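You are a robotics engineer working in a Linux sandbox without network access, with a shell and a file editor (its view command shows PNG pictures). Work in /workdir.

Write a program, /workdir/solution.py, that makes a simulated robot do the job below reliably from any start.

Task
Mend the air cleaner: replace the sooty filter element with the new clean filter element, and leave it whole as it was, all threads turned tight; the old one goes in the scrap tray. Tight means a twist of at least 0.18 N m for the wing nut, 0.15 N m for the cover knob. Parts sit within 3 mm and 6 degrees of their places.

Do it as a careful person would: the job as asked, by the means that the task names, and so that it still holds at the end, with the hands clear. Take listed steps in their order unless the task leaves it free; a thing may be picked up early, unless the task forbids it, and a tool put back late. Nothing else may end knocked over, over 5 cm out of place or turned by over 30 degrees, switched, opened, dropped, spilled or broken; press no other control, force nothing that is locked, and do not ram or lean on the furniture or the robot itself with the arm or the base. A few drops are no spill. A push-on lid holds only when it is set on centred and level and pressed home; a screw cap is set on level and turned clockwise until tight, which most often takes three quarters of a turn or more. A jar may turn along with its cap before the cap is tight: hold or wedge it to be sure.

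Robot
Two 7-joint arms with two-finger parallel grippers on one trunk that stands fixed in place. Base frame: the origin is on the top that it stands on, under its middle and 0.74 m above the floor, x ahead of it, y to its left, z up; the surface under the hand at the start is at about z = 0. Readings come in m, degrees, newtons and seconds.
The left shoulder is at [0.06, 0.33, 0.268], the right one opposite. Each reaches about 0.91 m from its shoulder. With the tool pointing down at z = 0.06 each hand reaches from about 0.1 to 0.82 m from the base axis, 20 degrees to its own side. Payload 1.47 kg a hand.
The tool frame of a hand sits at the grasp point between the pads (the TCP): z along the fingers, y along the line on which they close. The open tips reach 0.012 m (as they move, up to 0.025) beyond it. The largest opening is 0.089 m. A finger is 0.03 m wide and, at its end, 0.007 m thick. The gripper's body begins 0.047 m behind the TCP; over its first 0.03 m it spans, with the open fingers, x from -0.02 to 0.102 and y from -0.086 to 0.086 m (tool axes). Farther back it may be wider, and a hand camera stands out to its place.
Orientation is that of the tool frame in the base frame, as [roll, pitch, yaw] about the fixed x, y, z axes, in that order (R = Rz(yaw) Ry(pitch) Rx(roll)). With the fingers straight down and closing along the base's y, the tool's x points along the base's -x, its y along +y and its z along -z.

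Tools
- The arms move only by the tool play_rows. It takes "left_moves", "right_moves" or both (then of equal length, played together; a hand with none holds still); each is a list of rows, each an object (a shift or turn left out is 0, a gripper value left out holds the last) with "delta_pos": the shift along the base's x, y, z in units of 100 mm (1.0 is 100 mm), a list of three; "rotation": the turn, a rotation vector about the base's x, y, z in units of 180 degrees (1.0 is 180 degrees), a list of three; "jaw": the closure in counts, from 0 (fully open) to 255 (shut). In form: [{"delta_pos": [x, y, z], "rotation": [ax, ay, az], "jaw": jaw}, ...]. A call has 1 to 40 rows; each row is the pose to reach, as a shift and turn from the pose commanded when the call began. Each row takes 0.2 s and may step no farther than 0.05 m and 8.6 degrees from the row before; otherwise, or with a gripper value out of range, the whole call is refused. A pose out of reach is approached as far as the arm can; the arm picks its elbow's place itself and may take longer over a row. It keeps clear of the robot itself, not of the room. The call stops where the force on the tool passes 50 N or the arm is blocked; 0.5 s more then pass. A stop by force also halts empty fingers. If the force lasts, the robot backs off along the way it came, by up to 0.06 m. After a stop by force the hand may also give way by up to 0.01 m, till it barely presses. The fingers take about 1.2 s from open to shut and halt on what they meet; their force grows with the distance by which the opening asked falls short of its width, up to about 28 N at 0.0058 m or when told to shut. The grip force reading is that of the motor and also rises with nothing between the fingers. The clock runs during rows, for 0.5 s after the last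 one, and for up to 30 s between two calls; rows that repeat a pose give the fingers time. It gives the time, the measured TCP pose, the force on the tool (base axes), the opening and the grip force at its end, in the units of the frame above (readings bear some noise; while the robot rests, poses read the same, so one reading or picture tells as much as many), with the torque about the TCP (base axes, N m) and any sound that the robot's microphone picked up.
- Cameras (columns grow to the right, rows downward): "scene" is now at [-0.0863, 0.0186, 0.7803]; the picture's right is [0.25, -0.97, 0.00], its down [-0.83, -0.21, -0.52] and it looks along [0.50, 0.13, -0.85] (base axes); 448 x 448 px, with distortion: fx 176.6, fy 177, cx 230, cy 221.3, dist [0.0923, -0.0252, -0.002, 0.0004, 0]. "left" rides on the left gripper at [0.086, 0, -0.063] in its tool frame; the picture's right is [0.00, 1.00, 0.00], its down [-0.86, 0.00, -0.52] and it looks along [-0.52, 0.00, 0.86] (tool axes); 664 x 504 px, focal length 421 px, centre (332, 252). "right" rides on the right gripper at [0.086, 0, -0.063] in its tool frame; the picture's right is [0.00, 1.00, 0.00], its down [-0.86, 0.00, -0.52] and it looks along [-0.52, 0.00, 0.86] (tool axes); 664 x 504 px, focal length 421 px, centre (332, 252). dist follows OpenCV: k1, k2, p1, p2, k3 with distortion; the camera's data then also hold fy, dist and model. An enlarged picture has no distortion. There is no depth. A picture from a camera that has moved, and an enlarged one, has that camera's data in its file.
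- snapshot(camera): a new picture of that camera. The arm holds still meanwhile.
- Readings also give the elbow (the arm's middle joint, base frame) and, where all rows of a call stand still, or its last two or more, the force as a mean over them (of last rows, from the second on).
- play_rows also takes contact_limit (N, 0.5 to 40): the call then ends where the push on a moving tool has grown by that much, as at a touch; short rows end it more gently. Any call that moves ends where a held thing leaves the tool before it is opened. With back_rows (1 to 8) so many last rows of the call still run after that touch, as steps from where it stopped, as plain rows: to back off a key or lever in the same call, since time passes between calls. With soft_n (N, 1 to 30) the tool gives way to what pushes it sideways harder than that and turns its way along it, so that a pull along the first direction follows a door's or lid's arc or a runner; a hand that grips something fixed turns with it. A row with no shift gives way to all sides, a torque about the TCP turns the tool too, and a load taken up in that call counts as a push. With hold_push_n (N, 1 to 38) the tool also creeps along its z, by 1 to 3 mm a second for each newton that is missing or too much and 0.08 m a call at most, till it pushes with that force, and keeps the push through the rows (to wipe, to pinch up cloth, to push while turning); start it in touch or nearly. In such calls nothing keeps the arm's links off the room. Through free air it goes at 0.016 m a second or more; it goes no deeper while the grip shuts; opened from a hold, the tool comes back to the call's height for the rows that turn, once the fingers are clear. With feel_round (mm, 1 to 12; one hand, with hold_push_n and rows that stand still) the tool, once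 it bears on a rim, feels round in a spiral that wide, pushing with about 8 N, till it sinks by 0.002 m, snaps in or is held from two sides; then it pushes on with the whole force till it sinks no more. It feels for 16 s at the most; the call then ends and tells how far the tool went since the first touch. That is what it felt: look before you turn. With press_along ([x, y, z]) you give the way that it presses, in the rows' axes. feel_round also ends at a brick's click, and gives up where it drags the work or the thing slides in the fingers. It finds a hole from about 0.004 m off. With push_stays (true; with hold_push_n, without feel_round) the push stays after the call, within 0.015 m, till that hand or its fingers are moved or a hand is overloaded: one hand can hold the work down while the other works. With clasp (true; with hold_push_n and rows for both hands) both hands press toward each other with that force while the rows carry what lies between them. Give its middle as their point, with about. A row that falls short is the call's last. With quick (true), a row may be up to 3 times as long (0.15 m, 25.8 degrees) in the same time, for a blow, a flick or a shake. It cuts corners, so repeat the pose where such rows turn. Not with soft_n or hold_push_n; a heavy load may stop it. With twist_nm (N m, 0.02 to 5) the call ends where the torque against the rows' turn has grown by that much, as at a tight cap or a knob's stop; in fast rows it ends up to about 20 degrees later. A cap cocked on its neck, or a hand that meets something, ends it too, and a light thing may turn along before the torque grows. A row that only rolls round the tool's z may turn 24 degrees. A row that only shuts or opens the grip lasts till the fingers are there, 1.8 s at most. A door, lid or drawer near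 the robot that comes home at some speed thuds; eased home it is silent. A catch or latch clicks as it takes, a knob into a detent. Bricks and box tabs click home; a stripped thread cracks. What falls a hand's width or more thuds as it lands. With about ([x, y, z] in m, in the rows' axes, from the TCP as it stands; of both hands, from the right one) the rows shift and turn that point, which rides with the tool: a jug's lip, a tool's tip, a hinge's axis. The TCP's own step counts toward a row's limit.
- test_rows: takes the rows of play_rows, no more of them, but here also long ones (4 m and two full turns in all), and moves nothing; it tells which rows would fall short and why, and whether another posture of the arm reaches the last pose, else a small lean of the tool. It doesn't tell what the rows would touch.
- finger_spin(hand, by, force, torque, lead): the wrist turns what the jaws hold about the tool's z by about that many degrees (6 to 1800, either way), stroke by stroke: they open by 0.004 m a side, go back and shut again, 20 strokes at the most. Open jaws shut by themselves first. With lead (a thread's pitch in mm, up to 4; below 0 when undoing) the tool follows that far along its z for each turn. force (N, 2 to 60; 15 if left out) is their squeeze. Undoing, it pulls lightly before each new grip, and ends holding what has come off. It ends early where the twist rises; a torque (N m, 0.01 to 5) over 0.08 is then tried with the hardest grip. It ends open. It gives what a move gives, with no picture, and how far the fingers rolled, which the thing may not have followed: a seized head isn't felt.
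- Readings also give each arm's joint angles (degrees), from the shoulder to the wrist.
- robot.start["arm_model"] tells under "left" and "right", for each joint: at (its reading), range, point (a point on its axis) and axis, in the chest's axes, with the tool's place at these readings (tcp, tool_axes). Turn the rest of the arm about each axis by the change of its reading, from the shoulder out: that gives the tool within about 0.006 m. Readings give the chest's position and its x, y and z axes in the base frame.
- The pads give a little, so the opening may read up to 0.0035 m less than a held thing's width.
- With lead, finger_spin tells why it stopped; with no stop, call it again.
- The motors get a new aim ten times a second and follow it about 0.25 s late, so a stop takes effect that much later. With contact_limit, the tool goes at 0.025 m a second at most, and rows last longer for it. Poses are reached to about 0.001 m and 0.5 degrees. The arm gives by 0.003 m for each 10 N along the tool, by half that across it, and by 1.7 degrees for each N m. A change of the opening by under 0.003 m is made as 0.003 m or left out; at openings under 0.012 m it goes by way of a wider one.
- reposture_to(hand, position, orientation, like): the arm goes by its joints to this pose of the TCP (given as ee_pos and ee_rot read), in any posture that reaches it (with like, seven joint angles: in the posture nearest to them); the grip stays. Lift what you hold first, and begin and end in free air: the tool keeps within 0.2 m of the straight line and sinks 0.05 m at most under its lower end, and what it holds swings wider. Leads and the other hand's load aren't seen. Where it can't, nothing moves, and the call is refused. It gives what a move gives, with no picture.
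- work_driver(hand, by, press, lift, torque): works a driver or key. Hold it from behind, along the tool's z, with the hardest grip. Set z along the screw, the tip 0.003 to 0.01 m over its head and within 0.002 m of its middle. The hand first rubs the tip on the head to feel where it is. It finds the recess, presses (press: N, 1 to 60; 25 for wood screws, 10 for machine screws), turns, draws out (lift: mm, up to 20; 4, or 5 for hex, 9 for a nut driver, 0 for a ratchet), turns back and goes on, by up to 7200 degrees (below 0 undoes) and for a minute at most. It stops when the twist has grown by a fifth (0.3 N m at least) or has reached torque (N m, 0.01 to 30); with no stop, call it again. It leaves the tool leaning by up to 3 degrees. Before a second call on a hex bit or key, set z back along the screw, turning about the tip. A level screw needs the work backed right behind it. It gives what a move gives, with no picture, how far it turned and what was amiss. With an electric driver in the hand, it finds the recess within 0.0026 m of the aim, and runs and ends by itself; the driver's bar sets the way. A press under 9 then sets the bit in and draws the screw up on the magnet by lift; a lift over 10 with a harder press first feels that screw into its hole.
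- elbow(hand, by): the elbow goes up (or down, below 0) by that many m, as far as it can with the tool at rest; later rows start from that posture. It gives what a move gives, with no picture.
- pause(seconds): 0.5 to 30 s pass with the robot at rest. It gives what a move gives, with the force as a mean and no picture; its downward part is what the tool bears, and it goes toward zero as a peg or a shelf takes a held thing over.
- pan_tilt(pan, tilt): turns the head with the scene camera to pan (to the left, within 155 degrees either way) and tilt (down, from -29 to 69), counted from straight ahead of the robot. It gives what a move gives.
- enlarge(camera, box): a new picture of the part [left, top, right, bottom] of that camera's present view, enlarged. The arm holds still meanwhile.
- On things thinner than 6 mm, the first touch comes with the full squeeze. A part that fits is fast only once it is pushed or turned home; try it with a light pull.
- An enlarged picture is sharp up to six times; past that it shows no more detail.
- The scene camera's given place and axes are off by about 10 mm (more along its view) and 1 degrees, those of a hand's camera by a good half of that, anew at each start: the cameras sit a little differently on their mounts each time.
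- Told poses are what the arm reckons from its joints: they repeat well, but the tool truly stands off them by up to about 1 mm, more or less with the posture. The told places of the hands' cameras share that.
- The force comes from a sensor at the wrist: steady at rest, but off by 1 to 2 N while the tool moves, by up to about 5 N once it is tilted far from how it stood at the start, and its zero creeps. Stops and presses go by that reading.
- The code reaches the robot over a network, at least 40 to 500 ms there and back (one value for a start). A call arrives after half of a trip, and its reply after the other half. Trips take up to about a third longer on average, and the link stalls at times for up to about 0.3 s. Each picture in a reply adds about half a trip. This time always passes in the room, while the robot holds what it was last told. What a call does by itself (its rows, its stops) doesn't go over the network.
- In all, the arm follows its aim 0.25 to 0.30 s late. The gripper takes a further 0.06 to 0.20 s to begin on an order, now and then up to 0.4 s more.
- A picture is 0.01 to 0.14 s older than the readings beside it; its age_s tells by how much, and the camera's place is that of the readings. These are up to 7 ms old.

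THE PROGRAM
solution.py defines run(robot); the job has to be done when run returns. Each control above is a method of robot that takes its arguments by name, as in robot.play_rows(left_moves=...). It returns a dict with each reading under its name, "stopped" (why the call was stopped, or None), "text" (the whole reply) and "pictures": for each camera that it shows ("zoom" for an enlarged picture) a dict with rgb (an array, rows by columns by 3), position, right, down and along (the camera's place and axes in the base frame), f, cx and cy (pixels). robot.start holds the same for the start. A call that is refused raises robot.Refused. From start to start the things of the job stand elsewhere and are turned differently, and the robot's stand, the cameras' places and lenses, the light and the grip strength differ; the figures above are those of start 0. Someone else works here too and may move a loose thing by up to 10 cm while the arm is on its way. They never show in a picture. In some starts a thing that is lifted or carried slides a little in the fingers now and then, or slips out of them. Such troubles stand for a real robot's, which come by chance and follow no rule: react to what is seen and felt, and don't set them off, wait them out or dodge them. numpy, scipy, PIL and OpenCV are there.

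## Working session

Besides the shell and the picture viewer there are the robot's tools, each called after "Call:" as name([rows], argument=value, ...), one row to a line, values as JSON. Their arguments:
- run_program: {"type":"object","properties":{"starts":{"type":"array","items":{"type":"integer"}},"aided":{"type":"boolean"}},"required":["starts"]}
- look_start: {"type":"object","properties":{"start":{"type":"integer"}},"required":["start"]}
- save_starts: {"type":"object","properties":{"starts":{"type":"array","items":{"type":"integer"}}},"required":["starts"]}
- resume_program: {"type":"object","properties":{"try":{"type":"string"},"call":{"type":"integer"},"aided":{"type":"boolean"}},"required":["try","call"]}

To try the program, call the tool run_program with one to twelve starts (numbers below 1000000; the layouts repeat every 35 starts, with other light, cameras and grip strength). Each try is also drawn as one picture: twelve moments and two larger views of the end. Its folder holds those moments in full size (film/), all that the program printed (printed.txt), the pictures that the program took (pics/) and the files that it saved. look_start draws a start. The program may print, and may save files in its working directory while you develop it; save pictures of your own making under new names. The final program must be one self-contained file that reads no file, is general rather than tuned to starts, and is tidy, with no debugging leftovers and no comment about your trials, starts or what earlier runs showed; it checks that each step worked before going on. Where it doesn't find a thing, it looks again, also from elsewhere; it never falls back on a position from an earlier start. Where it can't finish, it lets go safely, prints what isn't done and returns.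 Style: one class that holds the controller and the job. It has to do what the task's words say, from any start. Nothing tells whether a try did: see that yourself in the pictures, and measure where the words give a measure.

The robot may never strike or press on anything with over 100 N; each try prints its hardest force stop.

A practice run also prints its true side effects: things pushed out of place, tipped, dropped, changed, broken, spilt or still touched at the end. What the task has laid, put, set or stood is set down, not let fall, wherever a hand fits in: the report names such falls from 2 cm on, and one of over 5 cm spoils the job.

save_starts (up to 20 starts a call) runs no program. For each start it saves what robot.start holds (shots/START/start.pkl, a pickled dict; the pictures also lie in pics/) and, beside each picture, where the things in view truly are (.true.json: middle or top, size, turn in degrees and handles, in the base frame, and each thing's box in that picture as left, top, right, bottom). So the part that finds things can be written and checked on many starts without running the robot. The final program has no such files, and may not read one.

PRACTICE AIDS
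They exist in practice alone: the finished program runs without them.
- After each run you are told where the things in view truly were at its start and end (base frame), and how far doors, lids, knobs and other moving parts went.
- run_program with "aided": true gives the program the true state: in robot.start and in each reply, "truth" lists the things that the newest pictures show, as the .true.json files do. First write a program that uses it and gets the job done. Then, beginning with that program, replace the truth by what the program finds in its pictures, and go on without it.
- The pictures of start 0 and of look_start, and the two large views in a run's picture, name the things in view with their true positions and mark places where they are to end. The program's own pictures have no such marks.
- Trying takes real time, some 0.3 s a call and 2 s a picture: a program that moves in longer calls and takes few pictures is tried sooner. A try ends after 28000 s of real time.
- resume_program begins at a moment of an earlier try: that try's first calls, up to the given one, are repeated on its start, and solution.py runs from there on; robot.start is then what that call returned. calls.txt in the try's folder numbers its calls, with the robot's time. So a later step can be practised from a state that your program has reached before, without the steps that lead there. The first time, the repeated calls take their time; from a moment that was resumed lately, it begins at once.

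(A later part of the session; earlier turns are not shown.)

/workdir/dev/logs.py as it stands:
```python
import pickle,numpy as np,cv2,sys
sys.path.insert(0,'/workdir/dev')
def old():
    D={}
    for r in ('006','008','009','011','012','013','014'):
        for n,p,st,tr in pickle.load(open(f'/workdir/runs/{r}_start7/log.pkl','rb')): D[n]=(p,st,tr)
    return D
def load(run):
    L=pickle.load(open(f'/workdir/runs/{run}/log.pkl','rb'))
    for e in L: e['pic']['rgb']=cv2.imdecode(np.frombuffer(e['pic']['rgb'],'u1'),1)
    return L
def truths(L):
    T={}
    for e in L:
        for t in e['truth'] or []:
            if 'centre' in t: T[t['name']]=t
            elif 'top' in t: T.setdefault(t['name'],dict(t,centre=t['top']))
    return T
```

```bash
cd /workdir; cat src/00_head.py src/05_parts.py src/10_init.py src/20_motion.py
```

```text
"""Mend the air cleaner: take it apart, swap the filter element and build it up again.

Lengths are in metres and angles in degrees, joint angles in radians. A "station" is a pose of a
hand: x, y, z, yaw, lean (about the line on which the jaws close) and roll; with neither lean nor
roll it points straight down.
"""
import contextlib
import itertools
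import re
from collections import Counter, namedtuple

import cv2
import numpy as np
from scipy.optimize import least_squares
from scipy.spatial.transform import Rotation

SIDE = {"left": 1, "right": -1}
OPEN = 0.0888
SAFE_Z = 0.37
AMPLE = 0.025
SCANT = 0.002
FLIP = np.diag([1.0, -1.0, -1.0, 1.0])
# A way to take a part: the tool's pose in the part's frame, the part's breadth there, the opening
# of the jaws, and how much it is disliked.
Grip = namedtuple("Grip", "pose span opening price")

# The right arm with its forearm folded down, as rows of balls: link, first and last centre as
# seen from the shoulder, radius, count. The left arm is its mirror image.
ARM_BALLS = (
    (0, (0, 0, -0.19), (0, 0, -0.11), 0.063, 3),
    (0, (0, 0, -0.235), (0, 0, -0.235), 0.075, 1),
    (0, (-0.065, 0, -0.235), (-0.065, 0, -0.235), 0.04, 1),
    (1, (0, 0, -0.07), (0, -0.01, 0), 0.064, 3),
    (2, (0, 0.08, -0.005), (0, 0.08, 0.095), 0.061, 3),
    (2, (0, 0.035, 0.12), (0, 0, 0.16), 0.052, 2),
    (3, (0, 0, 0.22), (0.0525, 0, 0.293), 0.054, 3),
    (4, (0.0525, -0.07, 0.293), (0.125, -0.065, 0.205), 0.05, 3),
    (4, (0.13, -0.02, 0.19), (0.13, 0, 0.14), 0.048, 2),
    (5, (0.13, 0, 0.09), (0.13, -0.06, 0.015), 0.04, 3),
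    (5, (0.13, -0.055, -0.0495), (0.13, -0.055, -0.0495), 0.044, 1),
    (6, (0.13, 0.005, -0.0495), (0.206, 0, -0.04), 0.046, 3),
    (6, (0.206, 0, -0.085), (0.206, 0, -0.125), 0.043, 2),
)
# The gripper's body and camera in the tool frame: centre and radius.
HAND_BALLS = (
    (0, 0.025, -0.075, 0.032), (0, -0.025, -0.075, 0.032), (0, 0.02, -0.12, 0.039),
    (0, -0.02, -0.12, 0.039), (0.094, 0, -0.08, 0.021), (0.06, 0, -0.11, 0.015),
    (-0.038, 0, -0.1, 0.025),
)
# The camera mast as rounded boxes: centre, half sizes, rounding, lean about y.
MAST = (
    ((0, 0, 0.03), (0, 0, 0.03), 0.053, 0), ((-0.027, 0, 0.092), (0.09, 0.021, 0.003), 0.008, 0),
    ((-0.088, 0, 0.395), (0, 0, 0.31), 0.024, -14.7), ((-0.15, 0, 0.81), (0, 0, 0.02), 0.1, 0),
)
# The joint angles that are preferred, and the price per radian of straying from each.
WORKING = np.radians([0, -10, 0, 115, 0, 70, 0]), np.array([0, 0, 0.5, 0, 0.5, 0, 0.25])
RESTING = np.radians([-135, 14, 100, 85, 0, 100, 0]), np.array([6, 12, 0, 0, 0, 0, 0.25])

# What the things look like, each in a frame under its middle with x along its length.
#   size:    length, breadth and height
#   boxes:   rounded boxes that the arms keep clear of, where the size alone is too coarse
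#   solids:  bodies lofted through level oval rings (height, half length, half breadth,
#            squareness); some have a hole, six lobes, ragged edges or a pose of their own
#   colours: ovals on which a colour is expected: colour, height, half length, half breadth,
#            squareness and optionally a shift along y
#   score:   how well the colours have to match
#   period:  the turn after which it looks the same
# and how the loose ones are handled.
#   seat:    height of its foot on the cleaner
#   grip:    height of the grasp point over its foot
#   span:    its breadth between the jaws, which open to "opening" for it
#   soft:    whether the jaws have to stop short so as not to crush it
#   yaws:    the turns of the hand, against the part's own, with which it can be taken
#   slack:   how far off its middle it may be taken
#   play:    how far it can turn between the shut jaws
#   twist:   the torque, in N m, to which its thread is tightened
ELEMENT = {
    "size": (0.1, 0.052, 0.048),
    "solids": ({"rings": ((0, 0.0497, 0.0262, 2.7), (0.004, 0.0497, 0.0262, 2.7))},
               {"rings": ((0.004, 0.042, 0.018, 2.7), (0.044, 0.042, 0.018, 2.7)), "ragged": True},
               {"rings": ((0.0439, 0.0437, 0.0202, 2.7), (0.0486, 0.0424, 0.0187, 2.7)),
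                "hole": (0.0299, 0.0109, 2.7)}),
    "colours": (("dark", 0.047, 0.04, 0.016, 2.7), ("dark", 0.004, 0.045, 0.021, 2.7),
                ("around", 0.0, 0.06, 0.036, 2.7), ("around", 0.047, 0.054, 0.03, 2.7)),
    "score": 0.44, "period": 180,
    "seat": 0.078, "grip": 0.056, "span": 0.04, "opening": 0.058, "yaws": (0, 180), "slack": 0.031}
WING = ((-0.0018, 0.0078, 0.0046, 3), (0.0018, 0.0078, 0.0046, 3))
PARTS = {
    "cleaner": {
        "size": (0.17, 0.11, 0.187),
        "boxes": (((0, 0, 0.003), (0.085, 0.055, 0.003), 0.0, 0),
                  ((0, 0, 0.04), (0.05, 0.025, 0.033), 0.015, 0),
                  ((0, 0, 0.12), (0, 0, 0.052), 0.006, 0)),
        "solids": ({"rings": ((0.0055, 0.0847, 0.0548, 60),)},
                   *({"rings": ((0.0092, 0.0042, 0.0042, 2),), "at": (x, y)}
                     for x in (0.0727, -0.0727) for y in (0.0428, -0.0428)),
                   {"rings": ((0.0764, 0.0639, 0.04, 2.7),)},
                   {"rings": ((0.0846, 0.0639, 0.04, 2.7),), "hole": (0.062, 0.0381, 2.7)},
                   {"rings": ((0.078, 0.0289, 0.0104, 2.7), (0.0847, 0.0265, 0.0082, 2.7))}),
        "colours": (("red", 0.09, 0.052, 0.028, 2.7), ("red", 0.125, 0.052, 0.028, 2.7),
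                    ("red", 0.16, 0.022, 0.022, 2), ("base", 0.005, 0.077, 0.048, 9),
                    ("around", 0.0, 0.098, 0.068, 9)),
        "score": 0.3, "period": 180},
    "leaflet": {
        "size": (0.42, 0.193, 0.265),
        "boxes": (((0, -0.025, 0.132), (0.21, 0.001, 0.15), 0.008, -28),
                  ((0, 0, 0), (0.21, 0.097, 0.003), 0.005, 0),
                  ((0, 0.02, 0.07), (0.13, 0.05, 0.07), 0.005, 0)),
        "solids": ({"rings": ((0, 0.21, 0.15, 60),), "at": (0, -0.025, 0.1325, 0, 0, 62)},),
        "colours": (("paper", 0.002, 0.195, 0.085, 9), ("paper", 0.09, 0.195, 0.001, 9, -0.048),
                    ("paper", 0.18, 0.195, 0.001, 9, 0.0), ("paper", 0.25, 0.195, 0.001, 9, 0.038),
                    ("around", 0.0, 0.235, 0.12, 9)),
        "score": 0.42, "period": 360},
    "tray": {
        "size": (0.16, 0.12, 0.026),
        "boxes": (*(((x, 0, 0.013), (0.001, 0.06, 0.013), 0.0, 0) for x in (0.079, -0.079)),
                  *(((0, y, 0.013), (0.08, 0.001, 0.013), 0.0, 0) for y in (0.059, -0.059))),
        "solids": ({"rings": ((0.002, 0.08, 0.06, 60), (0.026, 0.08, 0.06, 60))},),
        "colours": (("pale", 0.004, 0.06, 0.04, 9), ("pale", 0.02, 0.068, 0.048, 9),
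                    ("pale", 0.01, 0.03, 0.02, 2), ("around", 0.0, 0.093, 0.073, 9),
                    ("around", 0.026, 0.093, 0.073, 9)),
        "score": 0.55, "period": 180},
    "new element": ELEMENT,
    "old element": ELEMENT,
    "sleeve": {
        "size": (0.104, 0.056, 0.041),
        "solids": ({"rings": ((0, 0.052, 0.028, 2.7),), "hole": (0.0463, 0.0224, 2.7)},
                   {"rings": ((0, 0.052, 0.028, 2.7), (0.041, 0.052, 0.028, 2.7)),
                    "hole": (0.0463, 0.0224, 2.7), "ragged": True},
                   {"rings": ((0.041, 0.052, 0.028, 2.7),), "hole": (0.0446, 0.0207, 2.7)}),
        "colours": (("green", 0.04, 0.048, 0.024, 2.7), ("green", 0.01, 0.048, 0.024, 2.7),
                    ("around", 0.0, 0.064, 0.04, 2.7), ("around", 0.04, 0.062, 0.038, 2.7)),
        "score": 0.45, "period": 180, "soft": True,
        "seat": 0.082, "grip": 0.049, "span": 0.056, "opening": 0.075, "yaws": (0, 180)},
    "plate": {
        "size": (0.1, 0.052, 0.013),
        "solids": ({"rings": ((0, 0.05, 0.026, 2.7),), "ragged": True},
                   {"rings": ((0.0037, 0.05, 0.026, 2.7),)},
                   {"rings": ((0.0037, 0.012, 0.012, 2), (0.013, 0.012, 0.012, 2))}),
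        "colours": (("pale", 0.004, 0.044, 0.021, 2.7), ("dark", 0.01, 0.008, 0.008, 2),
                    ("around", 0.0, 0.06, 0.036, 2.7)),
        "score": 0.45, "period": 180,
        "seat": 0.126, "grip": 0.0305, "span": 0.024, "opening": 0.04, "yaws": range(0, 360, 45)},
    "nut": {
        "size": (0.04, 0.017, 0.02),
        "solids": ({"rings": ((0, 0.0083, 0.0083, 2), (0.0122, 0.007, 0.007, 2)),
                    "hole": (0.0042, 0.0042, 2)},
                   {"rings": WING, "at": (0.0132, 0, 0.0118, 0, -50, 90)},
                   {"rings": WING, "at": (-0.0132, 0, 0.0118, 180, -50, 90)}),
        "colours": (("steel", 0.012, 0.0056, 0.0056, 2), ("steel", 0.014, 0.016, 0.0005, 2),
                    ("around", 0.0, 0.028, 0.02, 2)),
        "score": 0.4, "period": 180, "twist": 0.27, "play": 25,
        "seat": 0.139, "grip": 0.028, "span": 0.016, "opening": 0.05, "yaws": (0, 180)},
    "cover": {
        "size": (0.12, 0.072, 0.089),
        "boxes": (((0, 0, 0.03), (0.042, 0.018, 0.015), 0.02, 0),
                  ((0, 0, 0.06), (0.012, 0.012, 0.016), 0.015, 0)),
        "solids": ({"rings": ((0, 0.0596, 0.0357, 2.7), (0.0532, 0.0596, 0.0357, 2.7),
                              (0.0663, 0.0271, 0.0271, 2), (0.086, 0.0262, 0.0262, 2),
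                              (0.089, 0.0246, 0.0246, 2))},),
        "colours": (("red", 0.012, 0.052, 0.028, 2.7), ("red", 0.047, 0.052, 0.028, 2.7),
                    ("red", 0.082, 0.022, 0.022, 2), ("around", 0.0, 0.072, 0.048, 2.7)),
        "score": 0.45, "period": 180,
        "seat": 0.078, "grip": 0.092, "span": 0.053, "opening": 0.075, "yaws": range(0, 360, 45)},
    "knob": {
        "size": (0.034, 0.031, 0.02),
        "solids": ({"rings": ((0, 0.008, 0.008, 2),), "hole": (0.003, 0.003, 2)},
                   {"rings": ((0.001, 0.008, 0.008, 2), (0.0077, 0.008, 0.008, 2)), "ragged": True},
                   {"rings": ((0.0077, 0.016, 0.016, 2), (0.0179, 0.016, 0.016, 2),
                              (0.0201, 0.0141, 0.0141, 2)), "lobes": 0.065},),
        "colours": (("dark", 0.018, 0.012, 0.012, 2), ("dark", 0.01, 0.012, 0.012, 2),
                    ("around", 0.014, 0.025, 0.025, 2)),
        "score": 0.45, "period": 60, "twist": 0.24,
        "seat": 0.167, "grip": 0.0275, "span": 0.0305, "opening": 0.046, "yaws": range(0, 360, 60)},
}
# Stations of the left hand for resting, standing by and surveying; the right hand's mirror them.
RESTS = ((0.34, 0.64, 0.46, 25), (0.34, 0.64, 0.46, 60))
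STANDBY = ((0.38, 0.4, 0.46, 10), (0.45, 0.25, 0.46, -10), (0.3, 0.55, 0.46, 40))
OUTLOOKS = (((0.52, 0.14, 0.48, 10), (0.17, 0.0, 0.48, 90)),
            ((0.25, 0.14, 0.48, 0), (0.05, 0.62, 0.46, 90)),
            ((0.4, 0.3, 0.48, 90), (0.35, 0.2, 0.48, -90)))
UPRIGHT = (0,)
LEANS = (0, 20, -20, 40, -40, 60, -60)
STEEPEST = 62
TOPPLED = 12
ALOFT = 0.05
# The lines along which the jaws may close on a fallen part: yaw and roll in the part's frame.
JAW_LINES = (*((yaw, 0) for yaw in range(0, 180, 30)), (0, 90))
UP = np.array([0, 0, 1, 0, 0, 0])
HALF_TURN = np.array([0, 0, 0, 180, 0, 0])
PADS = 0.018
DETOUR = 7
# Ways to bring the old element down on the tray's floor: x, y, yaw and tilt.
IN_TRAY = (*((0, 0, yaw, tilt) for yaw in (0, 25, -25, 50, -50) for tilt in (0, 12, -12)),
           *((x, y, 0, 0) for x in (0.018, -0.018) for y in (0.016, -0.016)))
TRAY_FLOOR = 0.004
WORK_AREA = (-0.5, -0.8, 0.8, 0.8)
CELL = 0.01
CLEAR_Z = 0.212
LEAD = 0.0008
AS_FOUND = ("old element", "sleeve", "plate", "nut", "cover", "knob")
AS_LEFT = ("new element", *AS_FOUND[1:])
SURE = 0.4


class AirCleanerJob:
    """Controller for both arms, and the job that it does with them."""

    class Slipped(Exception):
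        """A load has left the jaws."""

    def __init__(self, robot):
        self.robot = robot
        self.state = dict(robot.start)
        self.random = np.random.default_rng(0)
        self.aim = {hand: self.tool(hand) for hand in SIDE}
        self.arms = {}                      # kinematic model of each arm
        self.lenses = {}                    # where each camera is told to sit on its hand
        self.mounts = {}                    # how it truly sits, as seen from there
        self.wood = {}                      # the table's colour in each camera
        self.shapes = {}                    # edges and solids of the parts
        self.bare = None                    # map of the bare table
        self.things = {}                    # poses of what stands on the table
        self.stack = {name: self.frame(z=PARTS[name]["seat"]) for name in AS_FOUND}
        self.loads = dict.fromkeys(SIDE)    # what each hand holds: name and pose in the tool frame
        self.spans = dict.fromkeys(SIDE)    # how broad that is between the jaws
        self.grasps = {}                    # the turn of the hand with which a part came off
        self.rests = {}                     # the posture in which each arm last rested
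        self.undone = ["old element", *AS_LEFT]
        for hand in SIDE:
            self.build_arm(hand)

    # ------------------------------------------------------------------ geometry

    @staticmethod
    def wrap(angle, period=360.0):
        return (angle + period / 2) % period - period / 2

    @staticmethod
    def frame(x=0.0, y=0.0, z=0.0, yaw=0.0, pitch=0.0, roll=0.0):
        pose = np.eye(4)
        pose[:3, :3] = Rotation.from_euler("xyz", [roll, pitch, yaw], degrees=True).as_matrix()
        pose[:3, 3] = x, y, z
        return pose

    @staticmethod
    def numbers_of(pose):
        """The x, y, z, yaw, pitch and roll of a pose."""
        return np.append(pose[:3, 3], Rotation.from_matrix(pose[:3, :3]).as_euler("ZYX", degrees=True))

    @staticmethod
    def apply(pose, points):
        return np.asarray(points) @ pose[:3, :3].T + pose[:3, 3]

    @staticmethod
    def yaw_of(pose):
        return float(np.degrees(np.arctan2(pose[1, 0], pose[0, 0])))

    def tool_frame(self, station):
        return self.frame(*station) @ FLIP

    def station_at(self, tool):
        return self.numbers_of(tool @ FLIP)

    @staticmethod
    def plumb(x, y, z, yaw):
        """The station of a hand that points straight down."""
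        return np.array([x, y, z, yaw, 0, 0])

    @staticmethod
    def tilt_of(pose):
        return float(np.degrees(np.arccos(np.clip(pose[2, 2], -1, 1))))

    @staticmethod
    def tip_reach(width):
        """How far the finger tips reach beyond the grasp point at this opening."""
        return float(np.interp(width, [0.015, 0.03, 0.045, 0.06, 0.075, OPEN],
                               [0.0255, 0.0251, 0.0239, 0.0213, 0.0173, 0.0124]))

    # ------------------------------------------------------------------ model of the arms

    def build_arm(self, hand):
        model, start = self.robot.start["arm_model"][hand], self.robot.start
        chest = np.eye(4)
        chest[:3, :3], chest[:3, 3] = np.transpose(start["chest axes"]), start["chest position"]
        axes = np.array(model["axis"]) @ chest[:3, :3].T
        axes /= np.linalg.norm(axes, axis=1)[:, None]
        cross = np.cross(np.eye(3), axes[:, None])
        arm = self.arms[hand] = {
            "at": np.radians(model["at"]), "range": np.radians(model["range"]), "axes": axes,
< truncated lines 291-403 >
...astype(points.dtype)
        outside = np.maximum(np.abs(local) - np.asarray(half, points.dtype), 0)
        return np.sqrt(np.einsum("...i,...i->...", outside, outside)) - rounding

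    @staticmethod
    def ball_gaps(centres, radii, others, other_radii):
        squares = (np.einsum("...i,...i->...", centres, centres)[..., None]
                   + np.einsum("...i,...i->...", others, others)[..., None, :]
                   - 2 * centres @ np.swapaxes(others, -1, -2))
        gaps = np.sqrt(np.maximum(squares, 0)) - (radii[:, None] + other_radii).astype(np.float32)
        return gaps.reshape(len(centres), -1).min(axis=1)

    def clearance(self, hand, postures, tool_balls, ignore=(), other_posture=None):
        """The least gap to the room and the robot in each posture; joint limits count as gaps."""
        centres, radii, link = self.balls(hand, postures, tool_balls)
        centres = centres.astype(np.float32)
        low, high = self.arms[hand]["range"].T
        gaps = np.minimum(postures - low, high - postures) * [0.1, 0.1, 0.1, 0.2, 0.1, 0.1, 0.1]
        gap = gaps.min(axis=1) - 0.002
        moving, far, near = link >= 2, link >= 5, link <= 3
        flat = np.ascontiguousarray(centres[:, moving])
        for box in self.room(ignore):
            gap = np.minimum(gap, (self.box_distance(flat, box) - radii[moving]).min(axis=1))
        body = np.arange(len(link)) < len(self.arms[hand]["link"]) + len(HAND_BALLS)
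        lowest = centres[..., 2] - radii - np.interp(link, [4, 5, 7], [0.08, 0.05, 0.01])
        gap = np.minimum(gap, lowest[:, moving & body].min(axis=1))
        gap = np.minimum(gap, self.ball_gaps(centres[:, far], radii[far],
                                             centres[:, near], radii[near]))
        others, other_radii, _ = self.balls_now(self.other(hand), other_posture)
        return np.minimum(gap, self.ball_gaps(flat, radii[moving], others.astype(np.float32),
                                              other_radii))

    @staticmethod
    def judge(gaps, leaving):
        """The least gap and the cost of each track. An arm may leave a place that is too narrow."""
        if leaving:
            fading = np.maximum(0, 1 - np.arange(len(gaps)) / 6)[:, None]
            gaps = gaps + fading * np.maximum(0, 3 * SCANT - gaps[0])
        crowding = np.maximum(0, 1 - gaps / AMPLE) ** 2
        return gaps.min(axis=0), 10 * (crowding.mean(axis=0) + crowding.max(axis=0))

    def rehearse(self, hand, postures, paths, tool_balls, ignore=(), other_posture=None,
                 leaving=False):
        """Follow a batch of paths in thought: the last postures, least gaps and costs."""
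        track, jerk = [postures], [np.zeros(len(postures))]
        for begin, end in zip(paths.transpose(1, 0, 2), paths.transpose(1, 0, 2)[1:]):
            count = int(np.ceil(np.abs((end - begin) / [0.035, 0.035, 0.04, 20, 9, 9]).max() - 1e-6))
            for share in np.arange(1, count + 1) / max(count, 1):
                for _ in range(2):
                    postures, error = self.step_towards(hand, postures,
                                                        begin + share * (end - begin))
                swing = np.abs(postures - track[-1])[:, :6].max(axis=1)
                jerk.append(np.maximum(swing / 0.55, error / 0.015))
                track.append(postures)
        gaps = self.clearance(hand, np.concatenate(track), tool_balls, ignore, other_posture)
        gaps = np.minimum(gaps.reshape(len(track), -1), 0.05 * (1 - np.array(jerk)))
        return postures, *self.judge(gaps, leaving)

    # ------------------------------------------------------------------ commands

    def call(self, control, **arguments):
        reply = getattr(self.robot, control)(**arguments)
        if "time" in reply:
            self.state.update(reply)
        if "left the tool" in (reply.get("stopped") or ""):
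            self.check_load()
        return reply

    @staticmethod
    def other(hand):
        return "left" if hand == "right" else "right"

    def posture(self, hand):
        return np.radians(self.state[hand + "_joint angles"])

    def width(self, hand):
        return self.state[hand + "_width"]

    def force(self, hand):
        return np.array(self.state[hand + "_wrist_force"])

    def tool(self, hand):
        roll, pitch, yaw = self.state[hand + "_ee_rot"]
        return self.frame(*self.state[hand + "_ee_pos"], yaw, pitch, roll)

    def station(self, hand):
        """The station that the hand was last sent to."""
        return self.station_at(self.aim[hand])

    def rows(self, hand, steps):
        """A row for each step, which is a station or an opening of the jaws, and the last pose."""
        origin = pose = self.aim[hand]
        rows, last = [], np.zeros(3)
        for step in steps:
            pose = pose if np.isscalar(step) else self.tool_frame(step)
            turn = Rotation.from_matrix(pose[:3, :3] @ origin[:3, :3].T).as_rotvec() / np.pi
            if np.linalg.norm(turn - last) > 1:
                turn *= 1 - 2 / np.linalg.norm(turn)
            last = turn
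            rows.append({"delta_pos": (10 * (pose[:3, 3] - origin[:3, 3])).round(6).tolist(),
                         "rotation": turn.round(6).tolist()})
            if np.isscalar(step):
                rows[-1]["jaw"] = int(np.clip(round(255 * (1 - step / OPEN)), 0, 255))
        return {hand + "_moves": rows}, pose

    def play(self, hand, steps, **options):
        """Go through some steps; tell whether all of them were reached."""
        for first in range(0, len(steps), 40):
            rows, pose = self.rows(hand, steps[first:first + 40])
            reply = self.call("play_rows", **rows, **options)
            if reply["stopped"] or "out of reach" in reply["text"]:
                self.aim[hand] = self.tool(hand)
                return False
            self.aim[hand] = pose
        return True

    def first_fault(self, hand, path):
        """The first leg of a path that the robot says it can't follow, or None."""
        legs = [self.line(begin, end, 0.3, 45) for begin, end in zip(path, path[1:])]
        rows, _ = self.rows(hand, [step for leg in legs for step in leg][:40])
        try:
            fault = re.search(r"fall short: row (\d+)", self.call("test_rows", **rows)["text"])
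        except self.robot.Refused:
            return None
        return fault and int(np.searchsorted(np.cumsum([len(leg) for leg in legs]), int(fault[1])))

    @staticmethod
    def line(begin, end, step=0.04, turn=8.0):
        span = np.subtract(end, begin)
        angle = np.hypot(abs(span[3]) + abs(span[5]), span[4])
        count = int(np.ceil(max(np.linalg.norm(span[:3]) / step, angle / turn, 1)))
        return [begin + span * k / count for k in range(1, count + 1)]

    def move(self, hand, station, step=0.04, **options):
        """Go straight to a station, turning the short way round."""
        here, goal = self.station(hand), np.array(station, float)
        goal[3] = here[3] + self.wrap(goal[3] - here[3])
        return self.play(hand, self.line(here, goal, step), **options)

    def move_to_height(self, hand, z, **options):
        goal = self.station(hand)
        goal[2] = z
        return self.move(hand, goal, **options)

    def set_jaws(self, hand, width):
        self.play(hand, [width])
        return self.width(hand)

    def reposture(self, hand, station, posture):
        x, y, z, yaw, lean, roll = map(float, station)
        try:
            reply = self.call("reposture_to", hand=hand, position=[x, y, z],
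                              orientation=[self.wrap(roll + 180), lean, self.wrap(yaw)],
                              like=np.degrees(posture).tolist())
        except self.robot.Refused:
            return False
        self.aim[hand] = self.tool(hand) if reply["stopped"] else self.tool_frame(station)
        return not reply["stopped"]

    # ------------------------------------------------------------------ planning

    def best_postures(self, hand, options, tool_balls, ignore=(), height=0.0, prices=0.0,
                      liking=WORKING, other_posture=None):
        """Postures from which the options can be done, best first: option, posture and cost."""
        tops = options[:, 0].copy()
        tops[:, 2] = np.maximum(tops[:, 2], height)
        postures, index = self.postures_at(hand, tops, max(24, 240 // len(options)))
        if not len(index):
            return []
        paths = np.concatenate([tops[:, None], options], axis=1)[index]
        _, gaps, costs = self.rehearse(hand, postures, paths, tool_balls, ignore, other_posture)
        costs += np.abs(postures - liking[0]) @ liking[1] + (np.zeros(len(options)) + prices)[index]
        return [(index[k], postures[k], costs[k]) for k in np.argsort(costs) if gaps[k] > SCANT]

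    def best_route(self, hand, options, prices, tool_balls, ignore, detours):
        """The best way by rows to one of the options: cost, gap, option and path, whose fifth
        station is the option's first. Each is tried straight, and then come random detours."""
        here = self.station(hand)
        tries = np.arange(4 * len(options) + detours)
        index, goals = tries % len(options), options[tries % len(options)]
        turns = self.wrap(goals[:, 0, 3] - here[3])
        turns -= np.copysign(360, turns) * (tries // len(options) % 2) * (np.abs(turns) > 60)
        goals[..., 3] += (here[3] + turns - goals[:, 0, 3])[:, None]
        paths = np.linspace(here, goals[:, 0], 3, axis=1)[:, [0, 0, 1, 2, 2]]
        paths[:, 1:4, 2] = paths[..., 2].max(axis=1, keepdims=True)
        paths[:, 1:4, 2] += 0.06 * (tries // len(options) // 2 % 2)[:, None]
        scale = self.random.uniform(size=(detours, 1, 1)) * [0.12, 0.12, 0.08, 50, 0, 0]
        paths[len(paths) - detours:, 1:4] += scale * self.random.normal(size=(detours, 3, 6))
        paths[:, 1:4, 2] = np.maximum(paths[:, 1:4, 2], paths[:, [0, 4], 2].min(axis=1)[:, None])
        postures = np.tile(self.posture(hand), (len(paths), 1))
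        postures, gaps, costs = self.rehearse(hand, postures, paths, tool_balls, leaving=True)
        _, end_gaps, end_costs = self.rehearse(hand, postures, goals, tool_balls, ignore)
        legs = np.diff(paths, axis=1)
        costs += np.maximum(np.linalg.norm(legs[..., :3], axis=2) / 0.2,
                            np.abs(legs[..., 3]) / 40).sum(axis=1) / 2
        costs += end_costs + prices[index] + 0.5 * np.abs(postures[:, [2, 4]]).sum(axis=1)
        gaps = np.minimum(gaps, end_gaps)
        best = np.argmin(costs + 1e3 * (gaps < SCANT))
        return costs[best], gaps[best], index[best], np.vstack([paths[best], goals[best, 1:]])

    def follow(self, hand, path):
        """Go along a route, coming to rest only at its first and last corner."""
        for legs in (path[:2], path[1:4], path[3:5]):
            steps = [step for begin, end in zip(legs, legs[1:]) for step in self.line(begin, end)]
            if np.ptp(legs, axis=0).max() > 1e-3 and not self.play(hand, steps):
                return False
        return True

    def go_by_rows(self, hand, options, tool_balls):
        _, gap, _, path = self.best_route(hand, options, np.zeros(len(options)), tool_balls, (), 100)
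        return gap > SCANT and self.follow(hand, path)

    def change_posture(self, hand, choices, options, tool_balls, height):
        """Go by the joints, above everything on the table, to one of the chosen postures."""
        here = self.station(hand)
        if here[2] < height - 0.01:
            tops = np.array([[self.plumb(here[0] + x, here[1] + y, height, here[3])]
                             for x, y in itertools.product((0, 0.09, -0.09), repeat=2)])
            if not self.go_by_rows(hand, tops, tool_balls):
                return False
        choices = choices[:80]
        start, goals = self.posture(hand), np.array([posture for _, posture, _ in choices])
        sweeps = np.linspace(start, goals, 25)
        gaps = self.clearance(hand, sweeps.reshape(-1, 7), tool_balls).reshape(sweeps.shape[:2])
        gaps, costs = self.judge(gaps, True)
        costs += [cost for _, _, cost in choices] + 0.5 * np.abs(goals - start).sum(axis=1)
        costs += 3 * (np.abs(goals[:, 1]) < 0.14)
        for k in [k for k in np.argsort(costs) if gaps[k] > SCANT][:4]:
            goal = options[choices[k][0], 0].copy()
            goal[2] = max(goal[2], height)
            if self.reposture(hand, goal, goals[k]):
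                return True
        return False

    def approach(self, hand, options, width=None, ignore=(), prices=0.0):
        """Take the hand to the first station of one of the options, each a short path that it has
        to be able to follow from there. Returns the option's number, or None."""
        options = np.array(options, float)
        prices, load = np.zeros(len(options)) + prices, self.loads[hand]
        tool_balls = self.hand_balls(self.width(hand) if width is None else width, load)
        height = SAFE_Z + (max(0.0, load[1][2, 3] - 0.025) if load else 0.0)
        changes, blocked = 0, False
        for _ in range(7):
            for detours in (0, 300):
                cost, gap, k, path = self.best_route(hand, options, prices, tool_balls, ignore, detours)
                poor = blocked or gap < 0.6 * AMPLE or prices[k] > prices.min() + 6
                if not poor:
                    break
            if changes < 3 and (gap < SCANT or blocked or poor and not changes):
                choices = self.best_postures(hand, options, tool_balls, ignore, height, prices)
                if choices and (gap < SCANT or choices[0][2] + 7 * (not blocked) < cost):
                    changes, blocked = changes + 1, False
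                    if not self.change_posture(hand, choices, options, tool_balls, height):
                        self.swing_to(hand, self.mirrored(hand, STANDBY))
                    continue
            if gap < SCANT:
                return None
            fault = self.first_fault(hand, path) if gap < AMPLE else None
            if fault is None and self.follow(hand, path):
                return k
            blocked = True
            prices[k] += 8 if fault is not None and fault > 3 else 2
        return None

    def swing_to(self, hand, stations, liking=WORKING):
        """Take a hand to one of some high stations, in a roomy posture."""
        options = np.array(stations, float)[:, None]
        tool_balls = self.hand_balls(self.width(hand), self.loads[hand])
        choices = self.best_postures(hand, options, tool_balls, liking=liking)
        if choices and self.change_posture(hand, choices, options, tool_balls, SAFE_Z):
            return True
        if not self.go_by_rows(hand, options, tool_balls):
            return False
        if choices:
            self.change_posture(hand, choices, options, tool_balls, SAFE_Z)
        return True
```

```bash
cd /workdir; sed -n 55,175p src/20_motion.py; cat dev/build.sh dev/plan.py
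```

```text
        axes /= np.linalg.norm(axes, axis=1)[:, None]
        cross = np.cross(np.eye(3), axes[:, None])
        arm = self.arms[hand] = {
            "at": np.radians(model["at"]), "range": np.radians(model["range"]), "axes": axes,
            "points": self.apply(chest, model["point"]), "cross": cross, "cross2": cross @ cross,
            "tcp": self.apply(chest, model["tcp"]),
            "tool": chest[:3, :3] @ np.transpose(model["tool_axes"])}
        arm["range"][5, 0] = 0.0
        turns, shifts = self.links(hand, np.radians([[0, 0, 0, 180, 0, 0, 0]]))
        balls = [(link, turns[0, link].T @ (arm["points"][1] + centre * [1, -SIDE[hand], 1]
                                            - shifts[0, link]), radius)
                 for link, first, last, radius, count in ARM_BALLS
                 for centre in np.linspace(first, last, count)]
        arm["link"], arm["centres"], arm["radii"] = (np.array(column) for column in zip(*balls))

    def links(self, hand, postures):
        """Turn and shift of every link, for a batch of postures."""
        arm = self.arms[hand]
        angles = (postures - arm["at"])[:, :, None, None]
        own = np.eye(3) + np.sin(angles) * arm["cross"] + (1 - np.cos(angles)) * arm["cross2"]
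        steps = arm["points"][:, :, None] - own @ arm["points"][:, :, None]
        turns, shifts = np.empty((len(postures), 8, 3, 3)), np.zeros((len(postures), 8, 3))
        turns[:, 0] = np.eye(3)
        for joint in range(7):
            shifts[:, joint + 1] = shifts[:, joint] + (turns[:, joint] @ steps[:, joint])[..., 0]
            turns[:, joint + 1] = turns[:, joint] @ own[:, joint]
        return turns, shifts

    def step_towards(self, hand, postures, stations):
        """The smallest joint motion towards each station, which is the one that the arm takes."""
        arm = self.arms[hand]
        turns, shifts = self.links(hand, postures)
        tcp = turns[:, 7] @ arm["tcp"] + shifts[:, 7]
        axes = (turns[:, :7] @ arm["axes"][:, :, None])[..., 0]
        points = (turns[:, :7] @ arm["points"][:, :, None])[..., 0] + shifts[:, :7]
        jacobian = np.concatenate([np.cross(axes, tcp[:, None] - points), axes], axis=2)
        wanted = Rotation.from_euler("ZYX", stations[:, 3:], degrees=True).as_matrix() * [1, -1, -1]
        twist = Rotation.from_matrix(wanted @ (turns[:, 7] @ arm["tool"]).transpose(0, 2, 1))
        error = np.concatenate([stations[:, :3] - tcp, twist.as_rotvec()], axis=1)
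        gram = jacobian.transpose(0, 2, 1) @ jacobian + 1e-5 * np.eye(6)
        step = (jacobian @ np.linalg.solve(gram, error[:, :, None]))[..., 0]
        step /= np.maximum(1, np.abs(step).max(axis=1) / 0.7)[:, None]
        return postures + step, np.linalg.norm(error[:, :3], axis=1)

    def postures_at(self, hand, stations, count):
        """Random postures at each station, and the station that each is for."""
        index = np.repeat(np.arange(len(stations)), count)
        goals = stations[index]
        spread = np.radians([0, 40, 75, 25, 30, 25, 120])
        postures = WORKING[0] + spread * self.random.normal(size=(len(goals), 7))
        away = goals[:, :2] - self.arms[hand]["points"][1, :2]
        postures[:, 0] = np.arctan2(away[:, 1], away[:, 0]) * self.arms[hand]["axes"][0, 2]
        postures[:, 0] -= postures[:, 2]
        for _ in range(14):
            postures, error = self.step_towards(hand, postures, goals)
        postures = self.wrap(postures - WORKING[0], 2 * np.pi) + WORKING[0]
        low, high = self.arms[hand]["range"].T
        good = (error < 5e-4) & np.all((postures > low) & (postures < high), axis=1)
        good &= (np.abs(postures[:, 4]) < 1.8) & (postures[:, 3] > 0.4)
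        return postures[good], index[good]

    def hand_balls(self, width, load=None):
        """The hand at this opening, with what it holds, as balls in the tool frame."""
        reach, balls = self.tip_reach(width), list(HAND_BALLS)
        for side in (1, -1):
            balls += [(0, side * (0.044 + width / 3), -0.062, 0.017),
                      (0, side * (width / 2 + 0.007), reach - 0.042, 0.016),
                      (0.009, side * (width / 2 + 0.003), reach - 0.007, 0.007),
                      (-0.009, side * (width / 2 + 0.003), reach - 0.007, 0.007)]
        if load:
            name, pose = load
            length, breadth, height = PARTS[name]["size"]
            radius = min(breadth, height + 0.01) / 2
            spread = [np.linspace(radius - half, half - radius, 3 if half > 1.5 * radius else 1)
                      for half in (length / 2, breadth / 2)]
            balls += [(*self.apply(pose, (x, y, min(radius, height / 2))), 0.9 * radius)
                      for x, y in itertools.product(*spread)]
        return np.array(balls)

    def balls(self, hand, postures, tool_balls):
        arm = self.arms[hand]
        turns, shifts = self.links(hand, postures)
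        link = np.concatenate([arm["link"], np.full(len(tool_balls), 7)])
        local = np.concatenate([arm["centres"], tool_balls[:, :3] @ arm["tool"].T + arm["tcp"]])
        centres = np.concatenate([local[link == k] @ turns[:, k].transpose(0, 2, 1)
                                  + shifts[:, k, None] for k in range(8)], axis=1)
        return centres, np.concatenate([arm["radii"], tool_balls[:, 3]]), link

    def balls_now(self, hand, posture=None):
        posture = self.posture(hand) if posture is None else posture
        centres, radii, link = self.balls(hand, posture[None], self.hand_balls(self.width(hand)))
        return centres[0], radii, link

    # ------------------------------------------------------------------ clearance

    def room(self, ignore=(), held=()):
        """The mast and all known things as rounded boxes: pose, half sizes, rounding."""
        boxes = [(self.frame(*centre, pitch=lean), half, rounding)
                 for centre, half, rounding, lean in MAST]
        mounted = self.mounted() if "cleaner" in set(self.things) - set(ignore) else []
        for name, pose in (*self.things.items(), *mounted, *held):
            if name not in ignore:
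                boxes += [(pose @ self.frame(*centre, roll=lean), half, rounding)
                          for centre, half, rounding, lean in self.boxes_of(name)]
        return boxes

    @staticmethod
    def boxes_of(name):
        if "boxes" in PARTS[name]:
            return PARTS[name]["boxes"]
        length, breadth, height = PARTS[name]["size"]
        return [((0, 0, height / 2), (length / 2, breadth / 2, height / 2), 0.0, 0)]

    @staticmethod
    def box_distance(points, box):
        pose, half, rounding = box
        local = (points - pose[:3, 3].astype(points.dtype)) @ pose[:3, :3].astype(points.dtype)
        outside = np.maximum(np.abs(local) - np.asarray(half, points.dtype), 0)
        return np.sqrt(np.einsum("...i,...i->...", outside, outside)) - rounding

    @staticmethod
#!/bin/bash
cat /workdir/src/[0-8]*.py "$@" > /workdir/solution.py
import sys,pickle,time,os,glob; sys.path[:0]=['/workdir','/workdir/dev']
import solution as S,mock,numpy as np,cv2
from logs import load
from logs2 import load2
np.set_printoptions(precision=3,suppress=True,linewidth=200)
T=pickle.load(open('/workdir/dev/truth.pkl','rb'))
class M(mock.Mock):
    def pause(s,seconds): s.t+=0.8; return s.reply()
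    def test_rows(s,**k): return {'text':''}
    def reply(s):
        r=super().reply()
        for h in s.A: r[h+'_grip_force']=28
        return r
class J(S.AirCleanerJob):
    verbose=False; mingap=1; notes=[]
    def survey(self):
        s=self.s; f=f'/workdir/dev/cache/{s}.pkl'
        if not os.path.exists(f):
            runs=sorted(glob.glob(f'/workdir/runs/02[2-9]_start{s}/log.pkl'))
            L=load2(runs[0].split('/')[3]) if runs else load(T[s]['run']); keep=dict(self.state)
            V=[self.view_of(h,self.robot.start['pictures'][h]) for h in S.SIDE]
            for e in L: self.state.update(e['state']); V.append(self.view_of(e['hand'],e['pic']))
            self.take_stock(V,("cleaner", "leaflet", "tray", "new element")); self.state=keep
            pickle.dump((self.things,self.bare_table(V)),open(f,'wb'))
        self.things,self.bare=pickle.load(open(f,'rb'))
        for n in ('cleaner','new element'):
            t=T[s].get({'cleaner':'filter cover','new element':'clean filter element'}[n]); self.things[n]=self.frame(*t['centre'][:2],0,t['yaw'])
        for hand in sorted(S.SIDE, key=lambda hand: -S.SIDE[hand] * self.station(hand)[1]): self.rest(hand)
    def look(self,hand): self.aim[hand]=self.tool(hand); return {'tool':self.tool(hand),'held':[]}
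    def measure(self,views,group,pose,*a,**k): return pose,0.9
    def note_table(self,v): pass
    def calibrate(self,hand):
        V=[]
        for height, aside in ((0.32, 0.07), (0.32, -0.07), (0.24, 0.0)): V+=self.look_from_above(hand, self.things["cleaner"], height, V, aside)
        self.notes.append('cal %s %s'%(hand[0],[(round(self.yaw_of(v['tool'])),float(round(v['tool'][2,3],2))) for v in V])); self.mounts[hand]=np.eye(4)
    def set_jaws(self,hand,w):
        r=super().set_jaws(hand,w)
        if w<self.span+1e-4: self.robot.w[hand]=self.span; self.state[hand+'_width']=r=self.span
        return r
    def take(self,hand,name,leans):
        self.span=S.PARTS[name]['span']; r=super().take(hand,name,leans); self.notes.append(('' if r else '!!')+hand[0]+':'+name[:3]+('/%.0f'%self.station(hand)[4] if len(leans)>1 else '')); return r
    def unscrew(self,hand,name):
        st=self.station(hand)
        for i in range(2): self.roll(hand,180); self.regrip(hand,name,st,-180)
        self.roll(hand,180); self.set_jaws(hand,0); return True
    def screw_on(self,hand,name,seat):
        st=self.station(hand)
        for i in range(2): self.roll(hand,-180); self.regrip(hand,name,st,180)
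        self.roll(hand,-90); self.set_jaws(hand,0); return True
    def lower(self,hand,z,g): self.move_to_height(hand,z); return 0
    def approach(self,hand,options,width=None,ignore=(),prices=0.0):
        k=super().approach(hand,options,width,ignore,prices)
        if k is None: self.notes.append('NONE')
        else:
            tb=self.hand_balls(self.width(hand) if width is None else width,self.loads[hand]); o=np.array(options[k],float); o[:,3]+=self.station(hand)[3]-o[0,3]
            _,g,_=self.rehearse(hand,self.posture(hand)[None],o[None],tb,ignore)
            if g[0]<0.012: self.notes.append('(gap %.0f)'%(g[0]*1000))
        return k
    def set_down(self,hand,pose):
        self.placed.append((self.loads[hand][0],pose)); return super().set_down(hand,pose)
def draw(j,s):
    im=cv2.cvtColor((j.bare*200).astype('u1'),cv2.COLOR_GRAY2BGR); im=cv2.resize(im,None,fx=4,fy=4,interpolation=cv2.INTER_NEAREST)
    def px(p): return ((p[...,:2]-S.WORK_AREA[:2])*400+2).astype(np.int32)
    for n,p in j.first+j.placed:
        l,b,_=S.PARTS[n]['size']; c=j.apply(p,np.array([[1,1,0],[1,-1,0],[-1,-1,0],[-1,1,0]])*[l/2,b/2,0]); cv2.polylines(im,[px(c)],True,(0,0,255) if (n,p) in [] or any(p is q for _,q in j.placed) else (255,128,0),1); cv2.putText(im,n[:2],tuple(px(p[:3,3]).tolist()),0,0.35,(0,160,0),1)
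    for y in (0.33,-0.33): cv2.circle(im,tuple(px(np.array([0.06,y])).tolist()),20,(255,0,255),1)
    im=np.ascontiguousarray(np.rot90(im[::-1],1)); cv2.putText(im,str(s),(5,25),0,0.8,(0,255,255),2); return im
if __name__=='__main__':
    os.makedirs('/workdir/dev/cache',exist_ok=True)
    for s in (map(int,sys.argv[1:]) if sys.argv[1:] else range(35)):
        r=M(s); j=J(r); j.s=s; j.notes=[]; j.placed=[]; t=time.time(); j.span=0
        sv=j.survey
        def survey(): sv(); j.first=list(j.things.items())
        j.survey=survey
        try: j.mend()
        except RuntimeError as e: j.notes.append('GAVE UP '+str(e))
        print(s,'cpu %.0f t %.0f rep %d'%(time.time()-t,r.t,r.nrep),*j.notes,flush=True); cv2.imwrite(f'/workdir/dev/cache/{s}.png',draw(j,s))
```

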